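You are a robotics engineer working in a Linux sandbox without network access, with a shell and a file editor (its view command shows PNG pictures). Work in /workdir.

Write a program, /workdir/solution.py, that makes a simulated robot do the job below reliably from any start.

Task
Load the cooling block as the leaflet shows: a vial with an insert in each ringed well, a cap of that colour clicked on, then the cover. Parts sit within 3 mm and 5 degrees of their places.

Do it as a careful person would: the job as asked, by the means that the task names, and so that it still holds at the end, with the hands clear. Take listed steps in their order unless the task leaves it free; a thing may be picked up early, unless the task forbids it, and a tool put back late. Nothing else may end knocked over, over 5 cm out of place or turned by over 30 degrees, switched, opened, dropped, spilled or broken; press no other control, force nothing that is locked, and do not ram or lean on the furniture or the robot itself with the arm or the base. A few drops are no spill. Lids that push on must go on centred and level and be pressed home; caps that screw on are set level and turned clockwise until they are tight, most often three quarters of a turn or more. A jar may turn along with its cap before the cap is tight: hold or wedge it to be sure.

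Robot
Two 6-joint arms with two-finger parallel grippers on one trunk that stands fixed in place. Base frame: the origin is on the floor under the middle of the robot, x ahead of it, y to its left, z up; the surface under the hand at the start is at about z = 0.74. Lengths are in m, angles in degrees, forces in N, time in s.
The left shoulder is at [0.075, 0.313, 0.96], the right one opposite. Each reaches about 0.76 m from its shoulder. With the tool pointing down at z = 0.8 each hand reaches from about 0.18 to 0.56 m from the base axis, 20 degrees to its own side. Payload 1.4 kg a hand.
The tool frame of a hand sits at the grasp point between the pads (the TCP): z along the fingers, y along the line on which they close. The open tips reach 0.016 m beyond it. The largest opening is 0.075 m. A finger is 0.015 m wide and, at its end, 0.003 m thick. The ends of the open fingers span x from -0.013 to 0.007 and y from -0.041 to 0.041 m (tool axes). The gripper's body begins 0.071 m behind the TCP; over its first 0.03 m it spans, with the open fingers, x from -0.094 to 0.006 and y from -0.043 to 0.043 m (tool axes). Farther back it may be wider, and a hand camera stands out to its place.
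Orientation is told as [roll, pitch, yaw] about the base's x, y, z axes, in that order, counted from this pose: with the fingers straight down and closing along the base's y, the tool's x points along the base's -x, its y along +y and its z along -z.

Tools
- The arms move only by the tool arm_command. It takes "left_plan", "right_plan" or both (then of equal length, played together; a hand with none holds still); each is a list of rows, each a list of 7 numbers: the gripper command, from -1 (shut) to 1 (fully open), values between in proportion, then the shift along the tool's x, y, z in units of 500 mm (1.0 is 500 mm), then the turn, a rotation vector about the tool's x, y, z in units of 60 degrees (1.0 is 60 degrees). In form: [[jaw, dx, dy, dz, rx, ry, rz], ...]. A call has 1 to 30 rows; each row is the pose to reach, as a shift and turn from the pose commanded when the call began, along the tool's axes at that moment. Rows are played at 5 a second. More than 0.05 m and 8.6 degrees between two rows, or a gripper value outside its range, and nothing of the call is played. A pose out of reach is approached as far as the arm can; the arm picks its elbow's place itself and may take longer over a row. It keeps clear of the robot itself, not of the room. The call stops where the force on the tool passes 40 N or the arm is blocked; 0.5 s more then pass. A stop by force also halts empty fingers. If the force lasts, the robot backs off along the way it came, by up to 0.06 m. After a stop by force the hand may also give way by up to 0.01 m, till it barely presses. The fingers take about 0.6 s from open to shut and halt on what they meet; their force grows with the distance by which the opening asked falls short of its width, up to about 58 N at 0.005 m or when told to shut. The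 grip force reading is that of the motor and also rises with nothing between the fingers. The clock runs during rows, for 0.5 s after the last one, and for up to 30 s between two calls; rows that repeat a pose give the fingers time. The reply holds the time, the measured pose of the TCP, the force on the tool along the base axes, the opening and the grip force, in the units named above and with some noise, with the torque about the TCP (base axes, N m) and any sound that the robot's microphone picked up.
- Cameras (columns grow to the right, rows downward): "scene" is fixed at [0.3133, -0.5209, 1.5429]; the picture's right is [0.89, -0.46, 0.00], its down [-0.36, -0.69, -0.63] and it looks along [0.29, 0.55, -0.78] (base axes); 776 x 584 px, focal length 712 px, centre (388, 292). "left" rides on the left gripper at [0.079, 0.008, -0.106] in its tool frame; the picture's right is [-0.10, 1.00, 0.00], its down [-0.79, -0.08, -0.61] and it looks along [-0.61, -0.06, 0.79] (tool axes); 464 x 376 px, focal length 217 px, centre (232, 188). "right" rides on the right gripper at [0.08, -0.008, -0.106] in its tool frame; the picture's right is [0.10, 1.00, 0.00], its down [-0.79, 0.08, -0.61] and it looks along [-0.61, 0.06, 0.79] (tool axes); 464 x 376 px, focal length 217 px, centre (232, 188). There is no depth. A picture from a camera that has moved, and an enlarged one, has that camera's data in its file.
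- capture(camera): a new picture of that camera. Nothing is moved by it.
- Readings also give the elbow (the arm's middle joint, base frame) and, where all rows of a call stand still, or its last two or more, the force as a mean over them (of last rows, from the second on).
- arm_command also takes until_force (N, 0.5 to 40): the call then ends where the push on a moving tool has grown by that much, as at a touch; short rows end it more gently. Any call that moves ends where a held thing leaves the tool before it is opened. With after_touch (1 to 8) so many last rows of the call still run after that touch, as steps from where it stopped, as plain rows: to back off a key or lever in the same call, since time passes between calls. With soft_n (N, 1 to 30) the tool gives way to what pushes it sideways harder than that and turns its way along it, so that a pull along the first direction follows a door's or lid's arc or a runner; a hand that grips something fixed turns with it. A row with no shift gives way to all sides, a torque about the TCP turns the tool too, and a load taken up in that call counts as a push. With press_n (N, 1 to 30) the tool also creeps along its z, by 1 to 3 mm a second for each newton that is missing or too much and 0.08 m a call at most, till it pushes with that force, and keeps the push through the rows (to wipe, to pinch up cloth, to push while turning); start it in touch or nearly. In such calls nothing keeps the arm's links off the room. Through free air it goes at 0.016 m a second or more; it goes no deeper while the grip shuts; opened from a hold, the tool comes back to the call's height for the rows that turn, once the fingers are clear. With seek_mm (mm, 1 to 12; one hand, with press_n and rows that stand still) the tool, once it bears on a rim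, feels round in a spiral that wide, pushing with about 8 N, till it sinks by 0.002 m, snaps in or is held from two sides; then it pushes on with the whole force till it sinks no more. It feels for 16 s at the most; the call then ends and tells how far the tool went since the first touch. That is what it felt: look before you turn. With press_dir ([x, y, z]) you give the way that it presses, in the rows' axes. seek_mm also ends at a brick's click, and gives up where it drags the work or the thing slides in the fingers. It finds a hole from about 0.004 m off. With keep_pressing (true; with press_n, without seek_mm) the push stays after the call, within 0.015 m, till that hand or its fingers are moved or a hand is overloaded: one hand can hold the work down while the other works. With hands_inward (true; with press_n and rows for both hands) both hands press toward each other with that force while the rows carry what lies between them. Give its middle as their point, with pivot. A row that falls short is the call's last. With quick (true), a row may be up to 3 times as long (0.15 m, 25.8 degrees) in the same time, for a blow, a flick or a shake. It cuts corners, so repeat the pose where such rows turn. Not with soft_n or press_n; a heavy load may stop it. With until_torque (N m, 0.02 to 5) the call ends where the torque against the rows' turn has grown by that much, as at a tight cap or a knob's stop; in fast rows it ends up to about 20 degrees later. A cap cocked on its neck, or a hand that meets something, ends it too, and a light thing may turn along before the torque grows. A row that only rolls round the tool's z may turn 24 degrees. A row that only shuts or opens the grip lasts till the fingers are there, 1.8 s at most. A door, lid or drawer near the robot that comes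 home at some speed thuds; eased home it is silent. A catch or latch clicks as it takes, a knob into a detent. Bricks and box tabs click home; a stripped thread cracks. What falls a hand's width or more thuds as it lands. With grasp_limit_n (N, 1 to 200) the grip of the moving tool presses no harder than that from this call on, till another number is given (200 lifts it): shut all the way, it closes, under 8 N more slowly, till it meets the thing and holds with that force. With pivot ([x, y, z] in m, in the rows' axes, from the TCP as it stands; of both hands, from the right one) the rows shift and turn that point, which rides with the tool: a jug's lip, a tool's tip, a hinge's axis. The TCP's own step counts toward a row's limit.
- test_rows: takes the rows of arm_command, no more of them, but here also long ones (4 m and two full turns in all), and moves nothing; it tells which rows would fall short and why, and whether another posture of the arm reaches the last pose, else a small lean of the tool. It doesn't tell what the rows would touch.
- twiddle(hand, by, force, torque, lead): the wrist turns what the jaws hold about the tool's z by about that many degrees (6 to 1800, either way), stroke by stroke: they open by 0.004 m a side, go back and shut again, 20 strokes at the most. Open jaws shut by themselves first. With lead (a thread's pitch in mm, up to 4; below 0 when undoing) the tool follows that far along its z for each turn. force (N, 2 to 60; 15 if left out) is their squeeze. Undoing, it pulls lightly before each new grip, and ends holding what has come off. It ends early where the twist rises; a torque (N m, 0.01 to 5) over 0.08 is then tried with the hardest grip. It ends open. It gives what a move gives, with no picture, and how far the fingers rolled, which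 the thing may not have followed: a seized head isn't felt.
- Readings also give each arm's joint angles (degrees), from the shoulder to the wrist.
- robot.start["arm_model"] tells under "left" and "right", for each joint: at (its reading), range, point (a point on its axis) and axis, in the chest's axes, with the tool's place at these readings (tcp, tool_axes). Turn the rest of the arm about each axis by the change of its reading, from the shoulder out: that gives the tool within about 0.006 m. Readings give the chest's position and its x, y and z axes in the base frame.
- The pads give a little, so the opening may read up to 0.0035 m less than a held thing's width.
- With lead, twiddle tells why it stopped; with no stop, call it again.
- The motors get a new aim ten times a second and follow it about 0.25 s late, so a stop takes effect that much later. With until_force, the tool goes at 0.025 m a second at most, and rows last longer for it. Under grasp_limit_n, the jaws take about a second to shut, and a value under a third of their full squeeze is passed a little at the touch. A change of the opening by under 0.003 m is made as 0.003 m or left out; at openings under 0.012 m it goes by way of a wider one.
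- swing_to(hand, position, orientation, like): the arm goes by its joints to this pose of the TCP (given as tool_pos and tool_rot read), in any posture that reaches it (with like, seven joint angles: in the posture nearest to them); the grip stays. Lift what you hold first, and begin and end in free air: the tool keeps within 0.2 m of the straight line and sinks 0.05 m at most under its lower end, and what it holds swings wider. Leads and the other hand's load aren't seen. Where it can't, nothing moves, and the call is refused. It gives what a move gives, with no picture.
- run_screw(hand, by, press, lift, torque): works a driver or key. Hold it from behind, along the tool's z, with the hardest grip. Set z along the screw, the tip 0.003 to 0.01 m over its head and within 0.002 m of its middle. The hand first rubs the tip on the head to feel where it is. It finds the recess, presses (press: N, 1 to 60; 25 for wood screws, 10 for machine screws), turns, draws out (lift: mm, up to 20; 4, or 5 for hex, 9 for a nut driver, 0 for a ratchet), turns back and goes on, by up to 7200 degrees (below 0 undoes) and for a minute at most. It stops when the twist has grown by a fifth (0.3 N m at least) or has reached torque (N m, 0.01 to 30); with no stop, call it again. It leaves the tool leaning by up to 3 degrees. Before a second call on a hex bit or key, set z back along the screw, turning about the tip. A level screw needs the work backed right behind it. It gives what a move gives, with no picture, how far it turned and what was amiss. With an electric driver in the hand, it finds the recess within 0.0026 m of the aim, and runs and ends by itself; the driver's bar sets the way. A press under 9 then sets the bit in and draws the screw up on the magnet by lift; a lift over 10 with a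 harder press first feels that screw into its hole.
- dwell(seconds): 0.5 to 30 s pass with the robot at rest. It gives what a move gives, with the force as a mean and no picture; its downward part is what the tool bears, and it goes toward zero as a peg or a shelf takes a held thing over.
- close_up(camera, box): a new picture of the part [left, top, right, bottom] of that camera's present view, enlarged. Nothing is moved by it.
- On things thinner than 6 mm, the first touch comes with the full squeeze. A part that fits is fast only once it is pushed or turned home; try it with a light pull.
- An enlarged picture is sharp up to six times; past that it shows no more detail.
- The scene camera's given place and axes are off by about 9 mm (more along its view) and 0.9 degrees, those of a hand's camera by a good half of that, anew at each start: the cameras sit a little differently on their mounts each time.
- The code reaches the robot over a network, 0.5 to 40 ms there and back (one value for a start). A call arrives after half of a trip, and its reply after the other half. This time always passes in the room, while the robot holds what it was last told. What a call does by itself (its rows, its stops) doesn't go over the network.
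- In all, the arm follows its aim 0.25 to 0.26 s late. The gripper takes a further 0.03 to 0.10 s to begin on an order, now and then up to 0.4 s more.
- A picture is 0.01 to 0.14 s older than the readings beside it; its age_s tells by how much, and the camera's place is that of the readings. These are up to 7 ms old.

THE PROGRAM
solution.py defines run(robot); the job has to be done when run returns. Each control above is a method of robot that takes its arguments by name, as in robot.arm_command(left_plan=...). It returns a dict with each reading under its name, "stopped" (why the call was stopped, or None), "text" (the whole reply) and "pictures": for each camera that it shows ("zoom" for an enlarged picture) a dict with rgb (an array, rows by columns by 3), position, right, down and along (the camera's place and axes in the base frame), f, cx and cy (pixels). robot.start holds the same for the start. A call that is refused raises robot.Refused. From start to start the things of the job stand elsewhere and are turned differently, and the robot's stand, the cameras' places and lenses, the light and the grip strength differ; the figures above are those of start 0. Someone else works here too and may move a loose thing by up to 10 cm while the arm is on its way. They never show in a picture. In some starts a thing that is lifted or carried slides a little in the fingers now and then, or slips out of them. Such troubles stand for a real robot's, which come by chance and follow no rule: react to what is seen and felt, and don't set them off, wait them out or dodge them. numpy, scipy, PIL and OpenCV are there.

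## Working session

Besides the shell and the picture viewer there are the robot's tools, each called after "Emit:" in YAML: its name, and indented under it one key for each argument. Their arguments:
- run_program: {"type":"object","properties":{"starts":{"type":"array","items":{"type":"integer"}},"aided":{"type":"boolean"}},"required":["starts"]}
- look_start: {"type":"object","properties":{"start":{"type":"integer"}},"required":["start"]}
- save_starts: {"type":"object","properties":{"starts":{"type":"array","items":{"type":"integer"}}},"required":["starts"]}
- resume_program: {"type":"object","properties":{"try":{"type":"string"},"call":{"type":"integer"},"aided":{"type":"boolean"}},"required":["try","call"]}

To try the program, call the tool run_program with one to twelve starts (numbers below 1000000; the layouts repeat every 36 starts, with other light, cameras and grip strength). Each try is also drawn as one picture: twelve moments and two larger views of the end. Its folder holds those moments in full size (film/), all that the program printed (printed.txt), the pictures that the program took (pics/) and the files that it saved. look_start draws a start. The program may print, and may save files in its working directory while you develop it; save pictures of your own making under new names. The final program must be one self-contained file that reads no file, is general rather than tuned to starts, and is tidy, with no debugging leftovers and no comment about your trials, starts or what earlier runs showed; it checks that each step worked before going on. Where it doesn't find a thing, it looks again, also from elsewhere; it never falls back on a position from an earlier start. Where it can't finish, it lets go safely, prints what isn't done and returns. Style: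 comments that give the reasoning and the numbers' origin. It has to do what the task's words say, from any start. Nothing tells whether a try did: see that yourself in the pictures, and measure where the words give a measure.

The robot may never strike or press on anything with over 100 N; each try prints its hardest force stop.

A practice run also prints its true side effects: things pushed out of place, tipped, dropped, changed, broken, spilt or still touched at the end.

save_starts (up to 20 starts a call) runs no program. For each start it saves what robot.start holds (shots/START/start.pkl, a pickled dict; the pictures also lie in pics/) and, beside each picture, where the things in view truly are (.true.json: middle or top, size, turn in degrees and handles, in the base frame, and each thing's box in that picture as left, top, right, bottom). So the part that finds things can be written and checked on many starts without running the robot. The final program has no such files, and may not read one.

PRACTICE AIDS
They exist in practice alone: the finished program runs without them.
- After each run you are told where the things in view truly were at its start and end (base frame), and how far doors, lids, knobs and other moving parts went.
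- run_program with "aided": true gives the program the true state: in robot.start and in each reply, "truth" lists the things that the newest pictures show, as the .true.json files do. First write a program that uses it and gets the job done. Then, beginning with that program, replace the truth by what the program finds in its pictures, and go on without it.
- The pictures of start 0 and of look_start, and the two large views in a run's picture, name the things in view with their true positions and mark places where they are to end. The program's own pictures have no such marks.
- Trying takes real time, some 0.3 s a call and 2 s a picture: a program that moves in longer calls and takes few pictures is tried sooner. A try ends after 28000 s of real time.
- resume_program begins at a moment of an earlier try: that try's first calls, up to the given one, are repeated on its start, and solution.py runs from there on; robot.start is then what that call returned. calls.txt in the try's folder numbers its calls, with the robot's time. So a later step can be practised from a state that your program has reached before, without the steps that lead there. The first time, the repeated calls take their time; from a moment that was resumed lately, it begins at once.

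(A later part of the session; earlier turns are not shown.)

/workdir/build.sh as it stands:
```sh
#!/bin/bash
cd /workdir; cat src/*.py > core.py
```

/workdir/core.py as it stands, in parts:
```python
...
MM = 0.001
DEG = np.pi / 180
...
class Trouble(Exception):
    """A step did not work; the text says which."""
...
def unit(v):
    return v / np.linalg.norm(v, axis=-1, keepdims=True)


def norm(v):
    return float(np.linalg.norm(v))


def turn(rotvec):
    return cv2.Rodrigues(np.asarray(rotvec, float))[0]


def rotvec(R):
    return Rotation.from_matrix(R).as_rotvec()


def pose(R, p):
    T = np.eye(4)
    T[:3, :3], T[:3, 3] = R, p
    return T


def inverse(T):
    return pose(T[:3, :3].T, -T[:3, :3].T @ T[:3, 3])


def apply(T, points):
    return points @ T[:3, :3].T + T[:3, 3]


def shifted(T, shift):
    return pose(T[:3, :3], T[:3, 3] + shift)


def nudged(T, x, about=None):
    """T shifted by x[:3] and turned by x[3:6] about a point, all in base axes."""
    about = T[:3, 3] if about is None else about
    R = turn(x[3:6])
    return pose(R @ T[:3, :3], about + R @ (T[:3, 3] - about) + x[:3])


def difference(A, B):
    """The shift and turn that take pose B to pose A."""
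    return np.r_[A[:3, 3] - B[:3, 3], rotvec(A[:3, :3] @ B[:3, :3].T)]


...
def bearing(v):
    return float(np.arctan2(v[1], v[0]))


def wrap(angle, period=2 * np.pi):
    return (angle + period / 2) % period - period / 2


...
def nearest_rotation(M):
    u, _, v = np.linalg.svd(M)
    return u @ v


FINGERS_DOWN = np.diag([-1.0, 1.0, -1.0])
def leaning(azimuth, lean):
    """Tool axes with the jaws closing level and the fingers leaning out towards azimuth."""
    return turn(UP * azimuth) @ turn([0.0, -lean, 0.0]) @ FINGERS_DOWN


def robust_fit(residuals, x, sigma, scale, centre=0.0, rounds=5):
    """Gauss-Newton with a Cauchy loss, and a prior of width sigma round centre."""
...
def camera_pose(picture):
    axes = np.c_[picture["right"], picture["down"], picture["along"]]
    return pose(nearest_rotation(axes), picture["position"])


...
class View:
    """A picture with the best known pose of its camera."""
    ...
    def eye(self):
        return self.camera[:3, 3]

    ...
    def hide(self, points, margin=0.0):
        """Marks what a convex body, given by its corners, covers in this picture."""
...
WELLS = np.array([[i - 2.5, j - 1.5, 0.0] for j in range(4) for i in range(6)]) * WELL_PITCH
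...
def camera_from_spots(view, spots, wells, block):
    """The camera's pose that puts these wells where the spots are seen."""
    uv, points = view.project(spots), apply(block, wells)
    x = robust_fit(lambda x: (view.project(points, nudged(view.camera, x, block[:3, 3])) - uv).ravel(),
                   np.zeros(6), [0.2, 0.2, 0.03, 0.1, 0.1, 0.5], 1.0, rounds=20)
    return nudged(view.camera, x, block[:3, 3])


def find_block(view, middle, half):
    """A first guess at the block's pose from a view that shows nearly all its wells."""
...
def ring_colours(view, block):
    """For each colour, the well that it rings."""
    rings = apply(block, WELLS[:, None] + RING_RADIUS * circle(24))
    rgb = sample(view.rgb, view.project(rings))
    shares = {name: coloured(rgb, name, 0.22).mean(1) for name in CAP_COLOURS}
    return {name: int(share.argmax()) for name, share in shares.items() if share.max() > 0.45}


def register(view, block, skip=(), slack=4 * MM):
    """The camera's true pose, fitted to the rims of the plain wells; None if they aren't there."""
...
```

View /workdir/v/m.png

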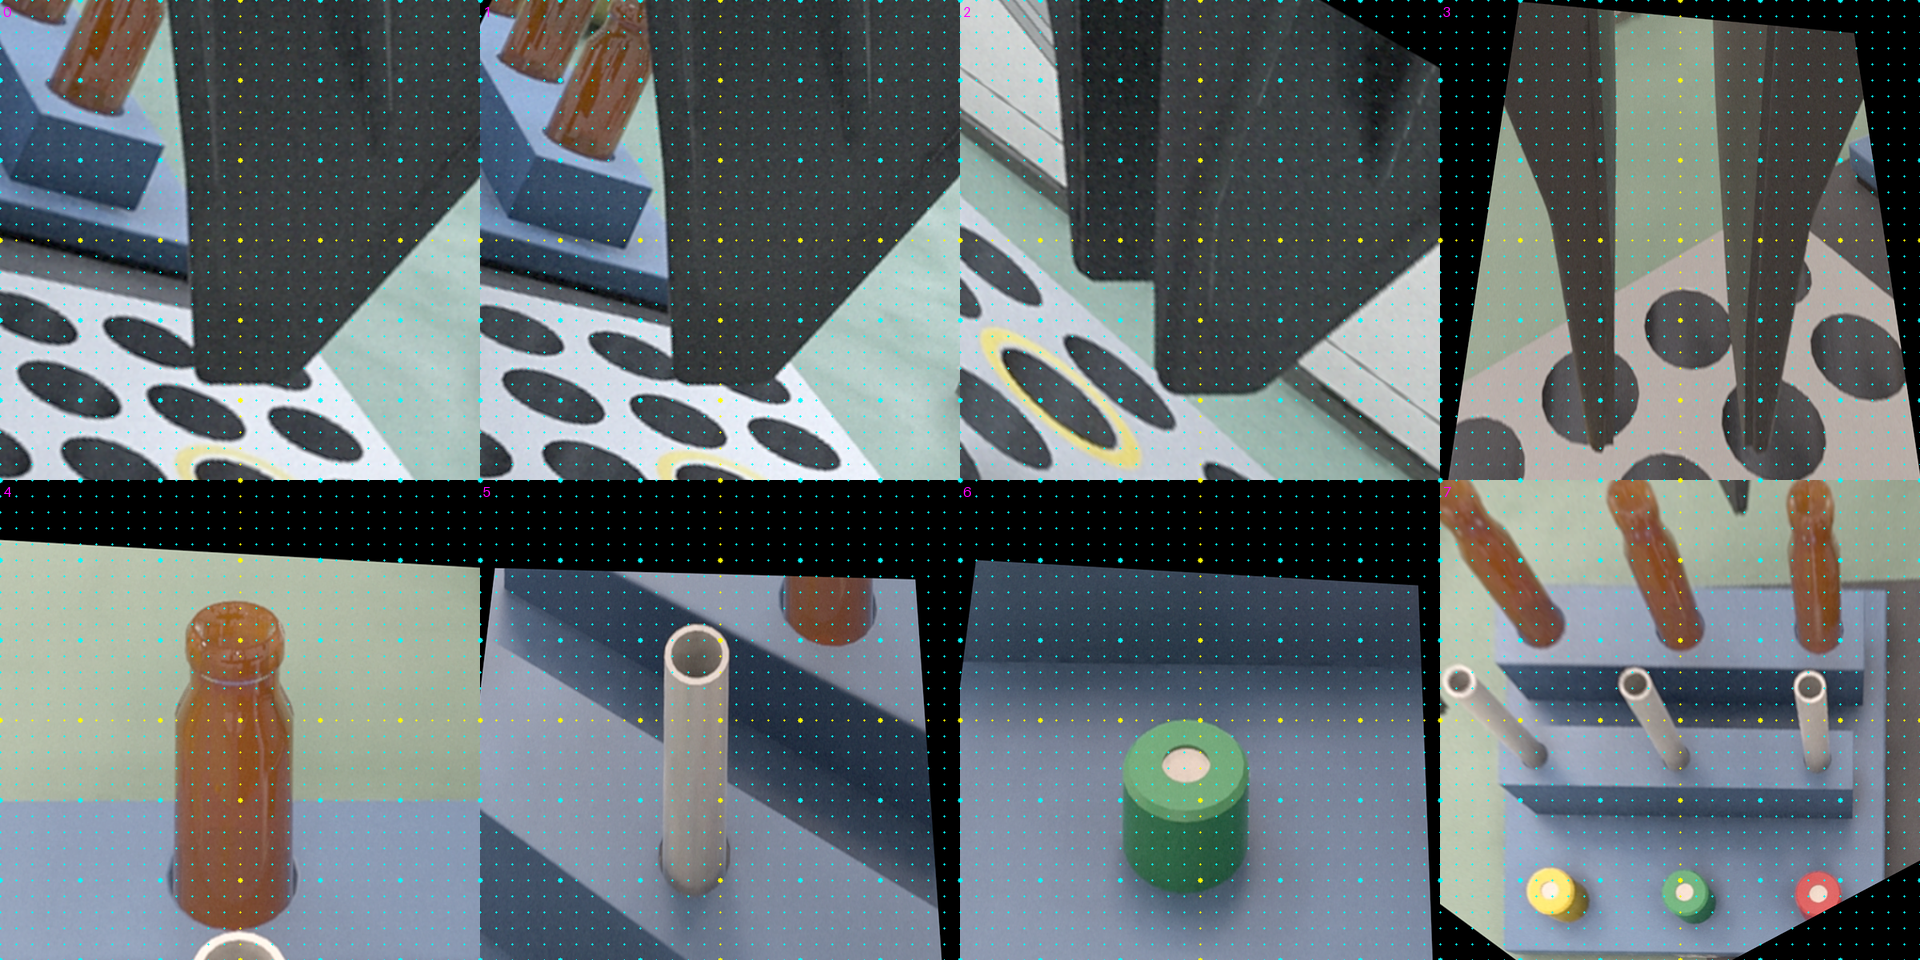

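```bash
cd /workdir; df -h . | tail -1; du -sh runs; rm -rf runs/005_start7/pics runs/005_start8/pics
cat > src/f_arm.py <<'E'

# ---------------------------------------------------------------- an arm and its camera

JOINTS = [0, 1, 3, 4, 5, 6]  # the third of the seven readings belongs to no joint
ELBOW = 2
FULL_OPENING = 75 * MM
PICTURE_SIZE = np.array([464, 376])


class Chain:
    """The arm's nominal kinematics, from the model that the robot gives."""

    def __init__(self, model, chest):
        self.home = np.radians(model["at"])[JOINTS]
        self.limits = np.radians(model["range"])[JOINTS]
        self.points = np.array(model["point"])[JOINTS] + chest
        self.axes = unit(np.array(model["axis"])[JOINTS])
        self.home_pose = pose(nearest_rotation(np.array(model["tool_axes"]).T), model["tcp"] + chest)

    def forward(self, q):
        """The tool's pose, and its Jacobian, at these joint angles."""
        R, p = np.eye(3), np.zeros(3)
        axes, points = np.zeros((6, 3)), np.zeros((6, 3))
        for i in range(6):
            axes[i], points[i] = R @ self.axes[i], R @ self.points[i] + p
            R = R @ turn(self.axes[i] * (q[i] - self.home[i]))
            p = points[i] - R @ self.points[i]
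        T = pose(R, p) @ self.home_pose
        return T, np.r_[np.cross(axes, T[:3, 3] - points).T, axes.T]

    def solve(self, T, q, forward=None):
        """Joint angles near q that give the pose T, or None."""
        q = np.array(q, float)
        for _ in range(25):
            at, J = (forward or self.forward)(q)
            error = difference(T, at)
            if np.abs(error).max() < 1e-5:
                return q
            step = np.linalg.solve(J.T @ J + 1e-6 * np.eye(6), J.T @ error)
            q += step * min(1.0, 0.4 / np.abs(step).max())
            q[ELBOW] = max(q[ELBOW], 16 * DEG)  # the elbow is straight at 14 degrees; stay on this side
        return None


class Arm:
    """One arm, moved in true coordinates.

    The readings miss the truth by up to 2 cm and several degrees, but smoothly. Every picture
    of the block or the board tells where the camera truly was; joint offsets and gains, and
    the camera's seat, are fitted to these sightings.
    """

    # Spread of: joint offsets, joint gains, the base's place, the camera's seat (shift, turn).
    ERROR_SPREAD = np.r_[[0.035] * 6, [0.012] * 6, 0.01, 0.01, 0.002, [0.004] * 3, [0.008] * 3]

    def __init__(self, robot, side):
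        self.robot, self.side = robot, side
        start = robot.start
        self.chain = Chain(start["arm_model"][side], np.array(start["chest position"]))
        self.shoulder = self.chain.points[0]
        picture = start["pictures"][side]
        self.f = picture["f"]
        self.mount = inverse(self.chain.home_pose) @ camera_pose(picture)  # camera on the tool, as read
        self.seat = self.mount.copy()  # the same, as the fingers show it
        self.errors = np.zeros(len(self.ERROR_SPREAD))
        self.sightings = []
        self.aim = self.chain.home_pose  # the pose last commanded, in the readings' terms
        self.aim_known = False
        self.opening = FULL_OPENING
        self.q = self.chain.home
        self.note(start)

    def note(self, reply):
        """Takes in the readings of a reply; the pose is finer than the joints' tenths of a degree."""
        R = Rotation.from_euler("xyz", reply[self.side + "_tool_rot"], degrees=True).as_matrix()
        self.read = pose(R @ FINGERS_DOWN, reply[self.side + "_tool_pos"])
        coarse = np.radians(reply[self.side + "_joint angles"])[JOINTS]
        fine = self.chain.solve(self.read, coarse)
        self.q = coarse if fine is None else fine
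        self.width = reply[self.side + "_width"]
        self.force = np.array(reply[self.side + "_contact_force"])
        return reply

    # -- where things truly are

    def camera_at(self, q, errors=None):
        e = self.errors if errors is None else errors
        T, J = self.chain.forward(q + e[:6] + e[6:12] * (q - self.chain.home))
        return shifted(T, e[12:15]) @ self.mount @ pose(turn(e[18:21]), e[15:18]), J

    def tool_at(self, q):
        camera, J = self.camera_at(q)
        return camera @ inverse(self.seat), J

    @property
    def tool(self):
        return self.tool_at(self.q)[0]

    def learn(self, q, camera, level_only=False):
        """Refits the arm's errors with one more sighting; the board tells only height and tilt."""
        weights = np.array([0, 0, 1, 1, 1, 0] if level_only else [1] * 6) / np.r_[1, 1, 0.4, 2, 2, 2] / MM
        others = [s for s in self.sightings if np.abs(s[0] - q).max() > 3 * DEG]
        self.sightings = others[-19:] + [(q, camera, weights)]
        self.errors = robust_fit(
            lambda e: np.concatenate([difference(self.camera_at(q, e)[0], C) * w for q, C, w in self.sightings]),
            self.errors, self.ERROR_SPREAD, 2.0 if len(self.sightings) > 3 else 5.0, rounds=6)

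    def joints_for(self, T, bend=25 * DEG):
        """Joint angles that truly put the tool at T, elbow up and clear of the limits; or None."""
        away = T[:3, 3] - 0.24 * T[:3, 2] - 0.044 * T[:3, 0] - self.shoulder  # to the wrist
        if norm(away) > 0.56:
            return None
        swing = bearing(away) * self.chain.axes[0][2]
        roll = wrap(bearing(T[:3, 1]) - np.pi / 2 - bearing(away)) * self.chain.axes[5][2] ** 2
        seed = np.array([swing, 0.7, 1.4, 0.7, np.pi / 2, roll * np.sign(self.chain.axes[5][2])])
        q = self.chain.solve(T, seed, self.tool_at)
        if q is None:
            return None
        low, high = self.chain.limits.T
        return q if (q > low + 4 * DEG).all() and (q < high - 4 * DEG).all() and q[ELBOW] > 14 * DEG + bend else None

    # -- looking

    def look(self, point, half):
        """A close-up that reaches half to either side of a point, with the camera's modelled pose."""
        p = apply(inverse(self.camera_at(self.q)[0]), point)
        middle = PICTURE_SIZE / 2 + self.f * p[:2] / max(p[2], 0.02)
        reach = PICTURE_SIZE / 2 * np.clip(self.f * half / max(p[2], 0.02) / 232, 1 / 6, 1)
        middle = np.clip(middle, reach, PICTURE_SIZE - reach)
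        box = [int(round(v)) for v in (*(middle - reach), *(middle + reach))]
        picture = self.robot.close_up(camera=self.side, box=box)["pictures"]["zoom"]
        q = self.chain.solve(camera_pose(picture) @ inverse(self.mount), self.q)
        self.q = self.q if q is None else q
        view = View(picture, self.camera_at(self.q)[0])
        view.q = self.q
        self.hide_hand(view, view.camera @ inverse(self.seat))
        return view

    def hide_hand(self, view, tool):
        for body in hand_bodies(self.width):
            view.hide(apply(tool, body), 0.5 * MM)

    # -- moving

    def play(self, poses, **options):
        """Sends poses, in the readings' terms, as rows. Gives the last reply."""
        jaw = float(np.clip(2 * self.opening / FULL_OPENING - 1, -1, 1))
        for first in range(0, len(poses), 30):
            steps = [inverse(self.aim) @ T for T in poses[first:first + 30]]
            rows = [[jaw, *(T[:3, 3] / 0.5).tolist(), *(rotvec(T[:3, :3]) / (60 * DEG)).tolist()] for T in steps]
            reply = self.note(self.robot.arm_command(**{self.side + "_plan": rows}, **options))
            self.aim = self.aim @ steps[-1]
            if reply["stopped"]:
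                self.aim, self.aim_known = self.read, False
                break
        return reply

    def line_to(self, aim, step, hold=1):
        """Poses on the straight line from the present aim to a new one."""
        change = difference(aim, self.aim)
        count = max(1, int(np.ceil(max(norm(change[:3]) / step, norm(change[3:]) / (6 * DEG)))))
        return [nudged(self.aim, change * k / count) for k in range(1, count + 1)] + [aim] * hold

    def aim_for(self, T):
        q = self.chain.solve(T, self.q, self.tool_at)
        if q is None:
            raise Trouble(f"the {self.side} arm can't reach {np.round(T[:3, 3], 3)}")
        return self.chain.forward(q)[0]

    def move(self, T, step=15 * MM, **options):
        """Straight to the true pose T, as near as the joints' friction lets it come."""
        return self.play(self.line_to(self.aim_for(T), step), **options)

    def swing(self, T):
        """To T by the robot's own path through free air; this also makes the aim known again."""
        q = self.joints_for(T, bend=10 * DEG)
        if q is None:
            raise Trouble(f"the {self.side} arm can't reach {np.round(T[:3, 3], 3)}")
        aim = self.chain.forward(q)[0]
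        angles = Rotation.from_matrix(aim[:3, :3] @ FINGERS_DOWN).as_euler("xyz", degrees=True)
        reply = self.note(self.robot.swing_to(hand=self.side, position=aim[:3, 3].tolist(), orientation=angles.tolist(),
                                              like=np.degrees(np.insert(q, 2, 0.0)).tolist()))
        self.aim, self.aim_known = (self.read, False) if reply["stopped"] else (aim, True)
        return reply

    def set_jaws(self, opening, **options):
        self.opening = opening
        return self.play([self.aim] * 2, **options)

    def rest(self):
        return self.note(self.robot.dwell(seconds=0.5))

E
cat > src/e_hand.py <<'E'

# ---------------------------------------------------------------- the hand's shape

# A finger in the tool's axes, measured from the side, in mm: at each z its front and back
# edge, and its thickness at the front and at the back.
FINGER = np.array([[16, 4.5, -6.5, 2.6, 2.6], [14.5, 5.6, -8.5, 2.8, 2.8], [-14, 7.5, -35, 6.2, 5],
                   [-30, 8.5, -50, 13, 8], [-71, 10, -94, 38, 30]]) * MM


def finger_section(row, width, side):
    z, front, back, thick_front, thick_back = row
    y = width / 2
    return np.array([[front, y, z], [back, y, z], [back, y + thick_back, z], [front, y + thick_front, z]]) * [1, side, 1]


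def box_corners(low, high):
    return np.array([[x, y, z] for x in (low[0], high[0]) for y in (low[1], high[1]) for z in (low[2], high[2])])


def hand_bodies(width):
    """Convex pieces that make up the hand at this opening."""
    pieces = [np.r_[finger_section(a, width, side), finger_section(b, width, side)]
              for side in (-1, 1) for a, b in zip(FINGER, FINGER[1:])]
    return pieces + [box_corners([-0.094, -0.055, -0.101], [0.01, 0.055, -0.069])]

E
./build.sh
cat > harness.py <<'E'
"""dev only: logs calls, so that a try can be replayed offline"""
import pickle,time,zlib,cv2,numpy as np
def pack(r):
    if not isinstance(r,dict) or not r.get('pictures'): return r
    r=dict(r); r['pictures']={k:{**p,'rgb':None} for k,p in r['pictures'].items()}; return r
class Logged:
    def __init__(s,robot):
        s._r=robot; s.Refused=robot.Refused; s.start=robot.start; s.log=[]; s.n=0
    def __getattr__(s,name):
        def call(**kw):
            s.n+=1
            try: r=getattr(s._r,name)(**kw)
            except s.Refused as e:
                s.log.append((name,kw,('refused',str(e)))); raise
            s.log.append((name,kw,pack(r))); return r
        return call
    def save(s,extra=None): pickle.dump((s.start,s.log,extra),open('calls.pkl','wb'))
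class Refused(Exception): pass
class Replay:
    Refused=Refused
    def __init__(s,d):
        import glob
        s.d=d; s.start,s.log,s.extra=pickle.load(open(d+'/calls.pkl','rb')); s.n=0
        s.files=[f for f in sorted(glob.glob(d+'/pics/*.png'),key=lambda f:int(f.split('/')[-1].split('_')[0])) if not f.split('/')[-1].startswith('000_')]
        s.files=s.files[len(s.files)-sum(len(r.get('pictures') or {}) for _,_,r in s.log if isinstance(r,dict)):]
        k=0; s.index={}
        for i,(n,kw,r) in enumerate(s.log):
            if isinstance(r,dict) and r.get('pictures'): s.index[i]=s.files[k]; k+=1
    def reply(s,i):
        n,kw,r=s.log[i]
        if isinstance(r,tuple): raise Refused(r[1])
        if i in s.index:
            r=dict(r); r['pictures']={k:{**p,'rgb':cv2.imread(s.index[i])[...,::-1].copy()} for k,p in r['pictures'].items()}
        return r
    def __getattr__(s,name):
        def call(**kw):
            if s.n>=len(s.log) or s.log[s.n][0]!=name: raise EOFError(f'replay diverged at {s.n}: {name}')
            s.n+=1; return s.reply(s.n-1)
        return call
E
cat > exp1.py <<'E'
from core import *
def run(robot):
    views=[]
    L,R=Arm(robot,'left'),Arm(robot,'right')
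    def shot(a,name,P,half):
        v=a.look(np.array(P),half); views.append((name,a.side,v,a.width)); return v
    R.swing(pose(leaning(0,0),[0.40,-0.27,0.96]))
    L.swing(pose(leaning(-20*DEG,5*DEG),[0.44,0.12,0.95])); L.rest()
    shot(L,'wide',[.5,.1,.75],1)
    for y in (0,-.12,.12):
        v=shot(L,'find',[.52,y,.766],.16); r=find_block(v,np.array([.52,y,.766]),.16)
        if r: break
    B=r[0]; C=camera_from_spots(v,r[1],r[2],B); L.learn(v.q,C)
    rings=None
    def reg(a,half=.09,slack=.004):
        nonlocal rings
        v=shot(a,'block',B[:3,3],half); r=find_block(v,B[:3,3],.13)
        if r: v.camera=camera_from_spots(v,r[1],r[2]*np.sign(r[0][:3,0]@B[:3,0]),B)
        rings=rings or ring_colours(v,B); C=register(v,B,rings.values()); 
        print(a.side,bool(r),None if C is None else (difference(C,a.camera_at(v.q)[0])*1000).round(1))
        if C is not None: a.learn(v.q,C); v.camera=C
    reg(L)
    b=B[:3,3]; shot(L,'survey',b+[0,.2,0],.16)
    L.swing(pose(leaning(-35*DEG,32*DEG),b+[-.02,0,.08])); L.rest(); reg(L); shot(L,'fingers',apply(L.tool,np.array([0,0,.008])),.05)
    L.swing(pose(leaning(0*DEG,20*DEG),b+[-.03,0.04,.08])); L.rest(); reg(L); shot(L,'fingers',apply(L.tool,np.array([0,0,.008])),.05)
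    L.swing(pose(leaning(0,8*DEG),b+[-.045,.2,.16])); L.rest(); shot(L,'survey',b+[0,.2,0],.16); shot(L,'board',b+[0,.2,0],.1);  shot(L,'fingers',apply(L.tool,np.array([0,0,.008])),.05)
    L.swing(pose(leaning(-10*DEG,30*DEG),b+[.02,.2,.08])); L.rest(); shot(L,'board',b+[0,.2,0],.1)
    L.swing(pose(leaning(30*DEG,25*DEG),b+[-.02,.2,.07])); L.rest(); shot(L,'board',b+[0,.2,0],.1)
    R.swing(pose(leaning(25*DEG,25*DEG),b+[-.08,-.05,.13])); R.rest(); reg(R); shot(R,'fingers',apply(R.tool,np.array([0,0,.008])),.05)
    R.swing(pose(leaning(0,10*DEG),b+[-.05,-.23,.18])); R.rest(); shot(R,'cover',b+[0,-.22,0.02],.18); shot(R,'fingers',apply(R.tool,np.array([0,0,.008])),.05)
    return views,B,L.errors,R.errors,L.mount,R.mount
E
cat > solution.py <<'E'
import sys; sys.path.insert(0,'/workdir')
import harness, exp1
def run(robot):
    r=harness.Logged(robot)
    try: exp1.run(r)
    finally: r.save()
E
```

```text
/dev/vda        252G  1.8G   80G   3% /
298M	runs
```

Emit:
run_program:
  starts: [13,1,35,30]
  aided: true

```text
start 13: the program crashed; ended at 5 s after 12 calls; force stops 0; side effects: none; picture: runs/010_start13/film.png
truly, at the start (base frame, m): amber vial middle [0.546, 0.157, 0.77], turned 169.0 degrees; vial insert middle [0.482, 0.138, 0.768], turned -87.0 degrees; amber vial middle [0.528, 0.095, 0.77], turned -87.0 degrees; vial insert middle [0.484, 0.093, 0.768], turned -87.0 degrees; amber vial middle [0.455, 0.024, 0.77], turned -33.0 degrees; vial insert middle [0.487, 0.048, 0.768], turned -87.0 degrees; clear block cover middle [0.456, -0.289, 0.783], turned -116.0 degrees; red snap cap middle [0.457, 0.059, 0.752], turned 119.0 degrees; yellow snap cap middle [0.442, 0.136, 0.752], turned -87.0 degrees; green snap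 cap middle [0.549, 0.125, 0.752], turned -95.0 degrees; vial cooling block middle [0.49, -0.11, 0.753], turned -90.0 degrees; cover board middle [0.462, -0.322, 0.744], turned -86.0 degrees; vial board middle [0.492, 0.093, 0.752], turned -87.0 degrees; vial set leaflet middle [0.718, -0.14, 0.873], turned -96.0 degrees; yellow duster middle [0.608, 0.296, 0.757], its own corners [[0.501, 0.366, 0.741], [0.505, 0.263, 0.741], [0.697, 0.287, 0.741], [0.648, 0.405, 0.741]], 33% lying open
truly, at the end (base frame, m): amber vial middle [0.546, 0.157, 0.77], turned 169.0 degrees; vial insert middle [0.482, 0.138, 0.768], turned -87.0 degrees; amber vial middle [0.528, 0.095, 0.77], turned -87.0 degrees; vial insert middle [0.484, 0.093, 0.768], turned -87.0 degrees; amber vial middle [0.455, 0.024, 0.77], turned -33.0 degrees; vial insert middle [0.487, 0.048, 0.768], turned -87.0 degrees; clear block cover middle [0.456, -0.289, 0.783], turned -116.0 degrees; red snap cap middle [0.457, 0.059, 0.752], turned 119.0 degrees; yellow snap cap middle [0.442, 0.136, 0.752], turned -87.0 degrees; green snap cap middle [0.549, 0.125, 0.752], turned -95.0 degrees; vial cooling block middle [0.49, -0.11, 0.753], turned -90.0 degrees; cover board middle [0.462, -0.322, 0.744], turned -86.0 degrees; vial board middle [0.492, 0.093, 0.752], turned -87.0 degrees; vial set leaflet middle [0.718, -0.14, 0.873], turned -96.0 degrees; yellow duster middle [0.608, 0.296, 0.757], its own corners [[0.501, 0.366, 0.741], [0.505, 0.263, 0.741], [0.697, 0.287, 0.741], [0.648, 0.405, 0.741]], 33% lying open
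left True [-0.3 -0.  -0.6 -0.4 -1.2  0.1]
left True [ 2.4  3.2 -3.8 11.5  2.5 -2.3]
Traceback (most recent call last):
  File "solution.py", line 5, in run
    try: exp1.run(r)
         ~~~~~~~~^^^
  File "/workdir/exp1.py", line 25, in run
    L.swing(pose(leaning(0*DEG,20*DEG),b+[-.03,0.04,.08])); L.rest(); reg(L); shot(L,'fingers',apply(L.tool,np.array([0,0,.008])),.05)
    ~~~~~~~^^^^^^^^^^^^^^^^^^^^^^^^^^^^^^^^^^^^^^^^^^^^^^^
  File "/workdir/core.py", line 541, in swing
    raise Trouble(f"the {self.side} arm can't reach {np.round(T[:3, 3], 3)}")
core.Trouble: the left arm can't reach [ 0.462 -0.074  0.846]

start 1: the program ran to its end; ended at 19 s after 34 calls; force stops 0; side effects: none; picture: runs/010_start1/film.png
truly, at the start (base frame, m): amber vial middle [0.535, 0.239, 0.77], turned -91.0 degrees; vial insert middle [0.491, 0.24, 0.768], turned -91.0 degrees; amber vial middle [0.534, 0.194, 0.77], turned -91.0 degrees; vial insert middle [0.49, 0.195, 0.768], turned -91.0 degrees; amber vial middle [0.523, 0.103, 0.747], turned -10.0 degrees; vial insert middle [0.49, 0.15, 0.768], turned -91.0 degrees; clear block cover middle [0.496, -0.23, 0.783], turned -166.0 degrees; red snap cap middle [0.45, 0.151, 0.752], turned -91.0 degrees; yellow snap cap middle [0.451, 0.241, 0.752], turned -91.0 degrees; green snap cap middle [0.45, 0.196, 0.752], turned -91.0 degrees; vial board middle [0.498, 0.195, 0.752], turned -91.0 degrees; vial cooling block middle [0.49, -0.01, 0.753], turned -90.0 degrees; cover board middle [0.498, -0.191, 0.744], turned -84.0 degrees; yellow duster middle [0.608, 0.396, 0.757], its own corners [[0.501, 0.466, 0.741], [0.505, 0.363, 0.741], [0.697, 0.387, 0.741], [0.648, 0.505, 0.741]], 33% lying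 open
truly, at the end (base frame, m): amber vial middle [0.535, 0.239, 0.77], turned -91.0 degrees; vial insert middle [0.491, 0.24, 0.768], turned -91.0 degrees; amber vial middle [0.534, 0.194, 0.77], turned -91.0 degrees; vial insert middle [0.49, 0.195, 0.768], turned -91.0 degrees; amber vial middle [0.523, 0.103, 0.747], turned -10.0 degrees; vial insert middle [0.49, 0.15, 0.768], turned -91.0 degrees; clear block cover middle [0.496, -0.23, 0.783], turned -166.0 degrees; red snap cap middle [0.45, 0.151, 0.752], turned -91.0 degrees; yellow snap cap middle [0.451, 0.241, 0.752], turned -91.0 degrees; green snap cap middle [0.45, 0.196, 0.752], turned -91.0 degrees; vial board middle [0.498, 0.195, 0.752], turned -91.0 degrees; cover board middle [0.498, -0.191, 0.744], turned -84.0 degrees; vial cooling block middle [0.49, -0.01, 0.753], turned -90.0 degrees; yellow duster middle [0.608, 0.396, 0.757], its own corners [[0.501, 0.466, 0.741], [0.505, 0.363, 0.741], [0.697, 0.387, 0.741], [0.648, 0.505, 0.741]], 33% lying open; vial set leaflet middle [0.706, -0.003, 0.873], turned -85.0 degrees
left True [-2.4  0.8 -0.1  0.4 -3.1  0.7]
left True [-0.   7.1 -5.1 20.6 -9.1 -1.6]
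left True [-1.2 -3.  -0.4  1.8  7.8 -2. ]
right True [ 26.3  -1.9  -0.4 -36.2  63.   34.4]

start 35: the program ran to its end; ended at 19 s after 34 calls; force stops 0; side effects: none; picture: runs/010_start35/film.png
truly, at the start (base frame, m): amber vial middle [0.437, 0.212, 0.77], turned -52.0 degrees; vial insert middle [0.483, 0.226, 0.768], turned -86.0 degrees; amber vial middle [0.53, 0.184, 0.77], turned -86.0 degrees; vial insert middle [0.486, 0.181, 0.768], turned -86.0 degrees; amber vial middle [0.533, 0.139, 0.77], turned -86.0 degrees; vial insert middle [0.489, 0.136, 0.768], turned -86.0 degrees; clear block cover middle [0.482, -0.28, 0.783], turned 82.0 degrees; red snap cap middle [0.449, 0.133, 0.752], turned -86.0 degrees; yellow snap cap middle [0.438, 0.255, 0.748], turned -177.0 degrees; green snap cap middle [0.446, 0.178, 0.752], turned -86.0 degrees; vial cooling block middle [0.49, -0.01, 0.753], turned -90.0 degrees; cover board middle [0.481, -0.229, 0.744], turned -120.0 degrees; vial board middle [0.494, 0.181, 0.752], turned -86.0 degrees; vial set leaflet middle [0.739, -0.115, 0.873], turned -78.0 degrees
truly, at the end (base frame, m): amber vial middle [0.437, 0.212, 0.77], turned -52.0 degrees; vial insert middle [0.483, 0.226, 0.768], turned -86.0 degrees; amber vial middle [0.53, 0.184, 0.77], turned -86.0 degrees; vial insert middle [0.486, 0.181, 0.768], turned -86.0 degrees; amber vial middle [0.533, 0.139, 0.77], turned -86.0 degrees; vial insert middle [0.489, 0.136, 0.768], turned -86.0 degrees; clear block cover middle [0.482, -0.28, 0.783], turned 82.0 degrees; red snap cap middle [0.449, 0.133, 0.752], turned -86.0 degrees; yellow snap cap middle [0.438, 0.255, 0.748], turned -177.0 degrees; green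 snap cap middle [0.446, 0.178, 0.752], turned -86.0 degrees; vial board middle [0.494, 0.181, 0.752], turned -86.0 degrees; cover board middle [0.481, -0.229, 0.744], turned -120.0 degrees; vial cooling block middle [0.49, -0.01, 0.753], turned -90.0 degrees; yellow duster middle [0.608, 0.396, 0.757], its own corners [[0.501, 0.466, 0.741], [0.504, 0.364, 0.741], [0.697, 0.387, 0.741], [0.648, 0.505, 0.741]], 33% lying open; vial set leaflet middle [0.739, -0.115, 0.873], turned -78.0 degrees
left True [ 2.6 -4.   0.   2.3 -0.1  1.9]
left True [ 9.3 -2.5 -2.2 23.3 -2.2 -4.4]
left True [ 2.9 -2.9 -0.2  9.5  0.3 -3.2]
right True [ 22.8 -31.2  -1.  -89.   69.6  89.4]

start 30: the program ran to its end; ended at 18 s after 34 calls; force stops 0; side effects: none; picture: runs/010_start30/film.png
truly, at the start (base frame, m): amber vial middle [0.577, 0.333, 0.77], turned -81.0 degrees; vial insert middle [0.534, 0.326, 0.768], turned -81.0 degrees; amber vial middle [0.585, 0.289, 0.77], turned -81.0 degrees; vial insert middle [0.541, 0.282, 0.768], turned -81.0 degrees; amber vial middle [0.592, 0.244, 0.77], turned -81.0 degrees; vial insert middle [0.548, 0.237, 0.768], turned -81.0 degrees; clear block cover middle [0.574, -0.154, 0.783], turned -20.0 degrees; red snap cap middle [0.509, 0.231, 0.752], turned -81.0 degrees; yellow snap cap middle [0.494, 0.319, 0.752], turned -81.0 degrees; green snap cap middle [0.502, 0.275, 0.752], turned -81.0 degrees; vial board middle [0.549, 0.283, 0.752], turned -81.0 degrees; vial cooling block middle [0.54, 0.09, 0.753], turned -90.0 degrees; cover board middle [0.556, -0.107, 0.744], turned -75.0 degrees
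truly, at the end (base frame, m): amber vial middle [0.577, 0.333, 0.77], turned -81.0 degrees; vial insert middle [0.534, 0.326, 0.768], turned -81.0 degrees; amber vial middle [0.585, 0.289, 0.77], turned -81.0 degrees; vial insert middle [0.541, 0.282, 0.768], turned -81.0 degrees; amber vial middle [0.592, 0.244, 0.77], turned -81.0 degrees; vial insert middle [0.548, 0.237, 0.768], turned -81.0 degrees; clear block cover middle [0.574, -0.154, 0.783], turned -20.0 degrees; red snap cap middle [0.509, 0.231, 0.752], turned -81.0 degrees; yellow snap cap middle [0.494, 0.319, 0.752], turned -81.0 degrees; green snap cap middle [0.502, 0.275, 0.752], turned -81.0 degrees; vial board middle [0.549, 0.283, 0.752], turned -81.0 degrees; vial cooling block middle [0.54, 0.09, 0.753], turned -90.0 degrees; cover board middle [0.556, -0.107, 0.744], turned -75.0 degrees; yellow duster middle [0.658, 0.496, 0.757], its own corners [[0.551, 0.566, 0.741], [0.555, 0.463, 0.741], [0.747, 0.487, 0.741], [0.698, 0.605, 0.741]], 33% lying open; vial set leaflet middle [0.771, 0.162, 0.873], turned -88.0 degrees
left True [14.   0.2  0.7 -1.2 17.4 -1.6]
left True [13.8 -0.1  0.6 -6.2 16.8 -7.7]
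left True [ 5.5 -0.4  0.6 -5.  -0.5 -3. ]
right True [  6.2   6.5  -4.2 -22.1 -24.1 -35.6]
```

```bash
cd /workdir; ls; wc -l src/*.py; cat build.sh; cat solution.py; cat harness.py; cat exp1.py
```

```text
__pycache__
an1.py
an2.py
an3.py
an4.py
an5.py
an6.py
build.sh
core.py
exp1.py
harness.py
kin.py
listing.py
mont.py
pics
pnp8.pkl
runs
shots
solution.py
src
start0
v
  111 src/a_geometry.py
  117 src/b_view.py
  110 src/c_block.py
   25 src/e_hand.py
  192 src/f_arm.py
  555 total
#!/bin/bash
cd /workdir; cat src/*.py > core.py
import sys; sys.path.insert(0,'/workdir')
import harness, exp1
def run(robot):
    r=harness.Logged(robot)
    try: exp1.run(r)
    finally: r.save()
"""dev only: logs calls, so that a try can be replayed offline"""
import pickle,time,zlib,cv2,numpy as np
def pack(r):
    if not isinstance(r,dict) or not r.get('pictures'): return r
    r=dict(r); r['pictures']={k:{**p,'rgb':None} for k,p in r['pictures'].items()}; return r
class Logged:
    def __init__(s,robot):
        s._r=robot; s.Refused=robot.Refused; s.start=robot.start; s.log=[]; s.n=0
    def __getattr__(s,name):
        def call(**kw):
            s.n+=1
            try: r=getattr(s._r,name)(**kw)
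            except s.Refused as e:
                s.log.append((name,kw,('refused',str(e)))); raise
            s.log.append((name,kw,pack(r))); return r
        return call
    def save(s,extra=None): pickle.dump((s.start,s.log,extra),open('calls.pkl','wb'))
class Refused(Exception): pass
class Replay:
    Refused=Refused
    def __init__(s,d):
        import glob
        s.d=d; s.start,s.log,s.extra=pickle.load(open(d+'/calls.pkl','rb')); s.n=0
        s.files=[f for f in sorted(glob.glob(d+'/pics/*.png'),key=lambda f:int(f.split('/')[-1].split('_')[0])) if not f.split('/')[-1].startswith('000_')]
        s.files=s.files[len(s.files)-sum(len(r.get('pictures') or {}) for _,_,r in s.log if isinstance(r,dict)):]
        k=0; s.index={}
        for i,(n,kw,r) in enumerate(s.log):
            if isinstance(r,dict) and r.get('pictures'): s.index[i]=s.files[k]; k+=1
    def reply(s,i):
        n,kw,r=s.log[i]
        if isinstance(r,tuple): raise Refused(r[1])
        if i in s.index:
            r=dict(r); r['pictures']={k:{**p,'rgb':cv2.imread(s.index[i])[...,::-1].copy()} for k,p in r['pictures'].items()}
        return r
    def __getattr__(s,name):
        def call(**kw):
            if s.n>=len(s.log) or s.log[s.n][0]!=name: raise EOFError(f'replay diverged at {s.n}: {name}')
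            s.n+=1; return s.reply(s.n-1)
        return call
from core import *
def run(robot):
    views=[]
    L,R=Arm(robot,'left'),Arm(robot,'right')
    def shot(a,name,P,half):
        v=a.look(np.array(P),half); views.append((name,a.side,v,a.width)); return v
    R.swing(pose(leaning(0,0),[0.40,-0.27,0.96]))
    L.swing(pose(leaning(-20*DEG,5*DEG),[0.44,0.12,0.95])); L.rest()
    shot(L,'wide',[.5,.1,.75],1)
    for y in (0,-.12,.12):
        v=shot(L,'find',[.52,y,.766],.16); r=find_block(v,np.array([.52,y,.766]),.16)
        if r: break
    B=r[0]; C=camera_from_spots(v,r[1],r[2],B); L.learn(v.q,C)
    rings=None
    def reg(a,half=.09,slack=.004):
        nonlocal rings
        v=shot(a,'block',B[:3,3],half); r=find_block(v,B[:3,3],.13)
        if r: v.camera=camera_from_spots(v,r[1],r[2]*np.sign(r[0][:3,0]@B[:3,0]),B)
        rings=rings or ring_colours(v,B); C=register(v,B,rings.values()); 
        print(a.side,bool(r),None if C is None else (difference(C,a.camera_at(v.q)[0])*1000).round(1))
        if C is not None: a.learn(v.q,C); v.camera=C
    reg(L)
    b=B[:3,3]; shot(L,'survey',b+[0,.2,0],.16)
    L.swing(pose(leaning(-35*DEG,32*DEG),b+[-.02,0,.08])); L.rest(); reg(L); shot(L,'fingers',apply(L.tool,np.array([0,0,.008])),.05)
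    L.swing(pose(leaning(0*DEG,20*DEG),b+[-.03,0.04,.08])); L.rest(); reg(L); shot(L,'fingers',apply(L.tool,np.array([0,0,.008])),.05)
    L.swing(pose(leaning(0,8*DEG),b+[-.045,.2,.16])); L.rest(); shot(L,'survey',b+[0,.2,0],.16); shot(L,'board',b+[0,.2,0],.1);  shot(L,'fingers',apply(L.tool,np.array([0,0,.008])),.05)
    L.swing(pose(leaning(-10*DEG,30*DEG),b+[.02,.2,.08])); L.rest(); shot(L,'board',b+[0,.2,0],.1)
    L.swing(pose(leaning(30*DEG,25*DEG),b+[-.02,.2,.07])); L.rest(); shot(L,'board',b+[0,.2,0],.1)
    R.swing(pose(leaning(25*DEG,25*DEG),b+[-.08,-.05,.13])); R.rest(); reg(R); shot(R,'fingers',apply(R.tool,np.array([0,0,.008])),.05)
    R.swing(pose(leaning(0,10*DEG),b+[-.05,-.23,.18])); R.rest(); shot(R,'cover',b+[0,-.22,0.02],.18); shot(R,'fingers',apply(R.tool,np.array([0,0,.008])),.05)
    return views,B,L.errors,R.errors,L.mount,R.mount
```

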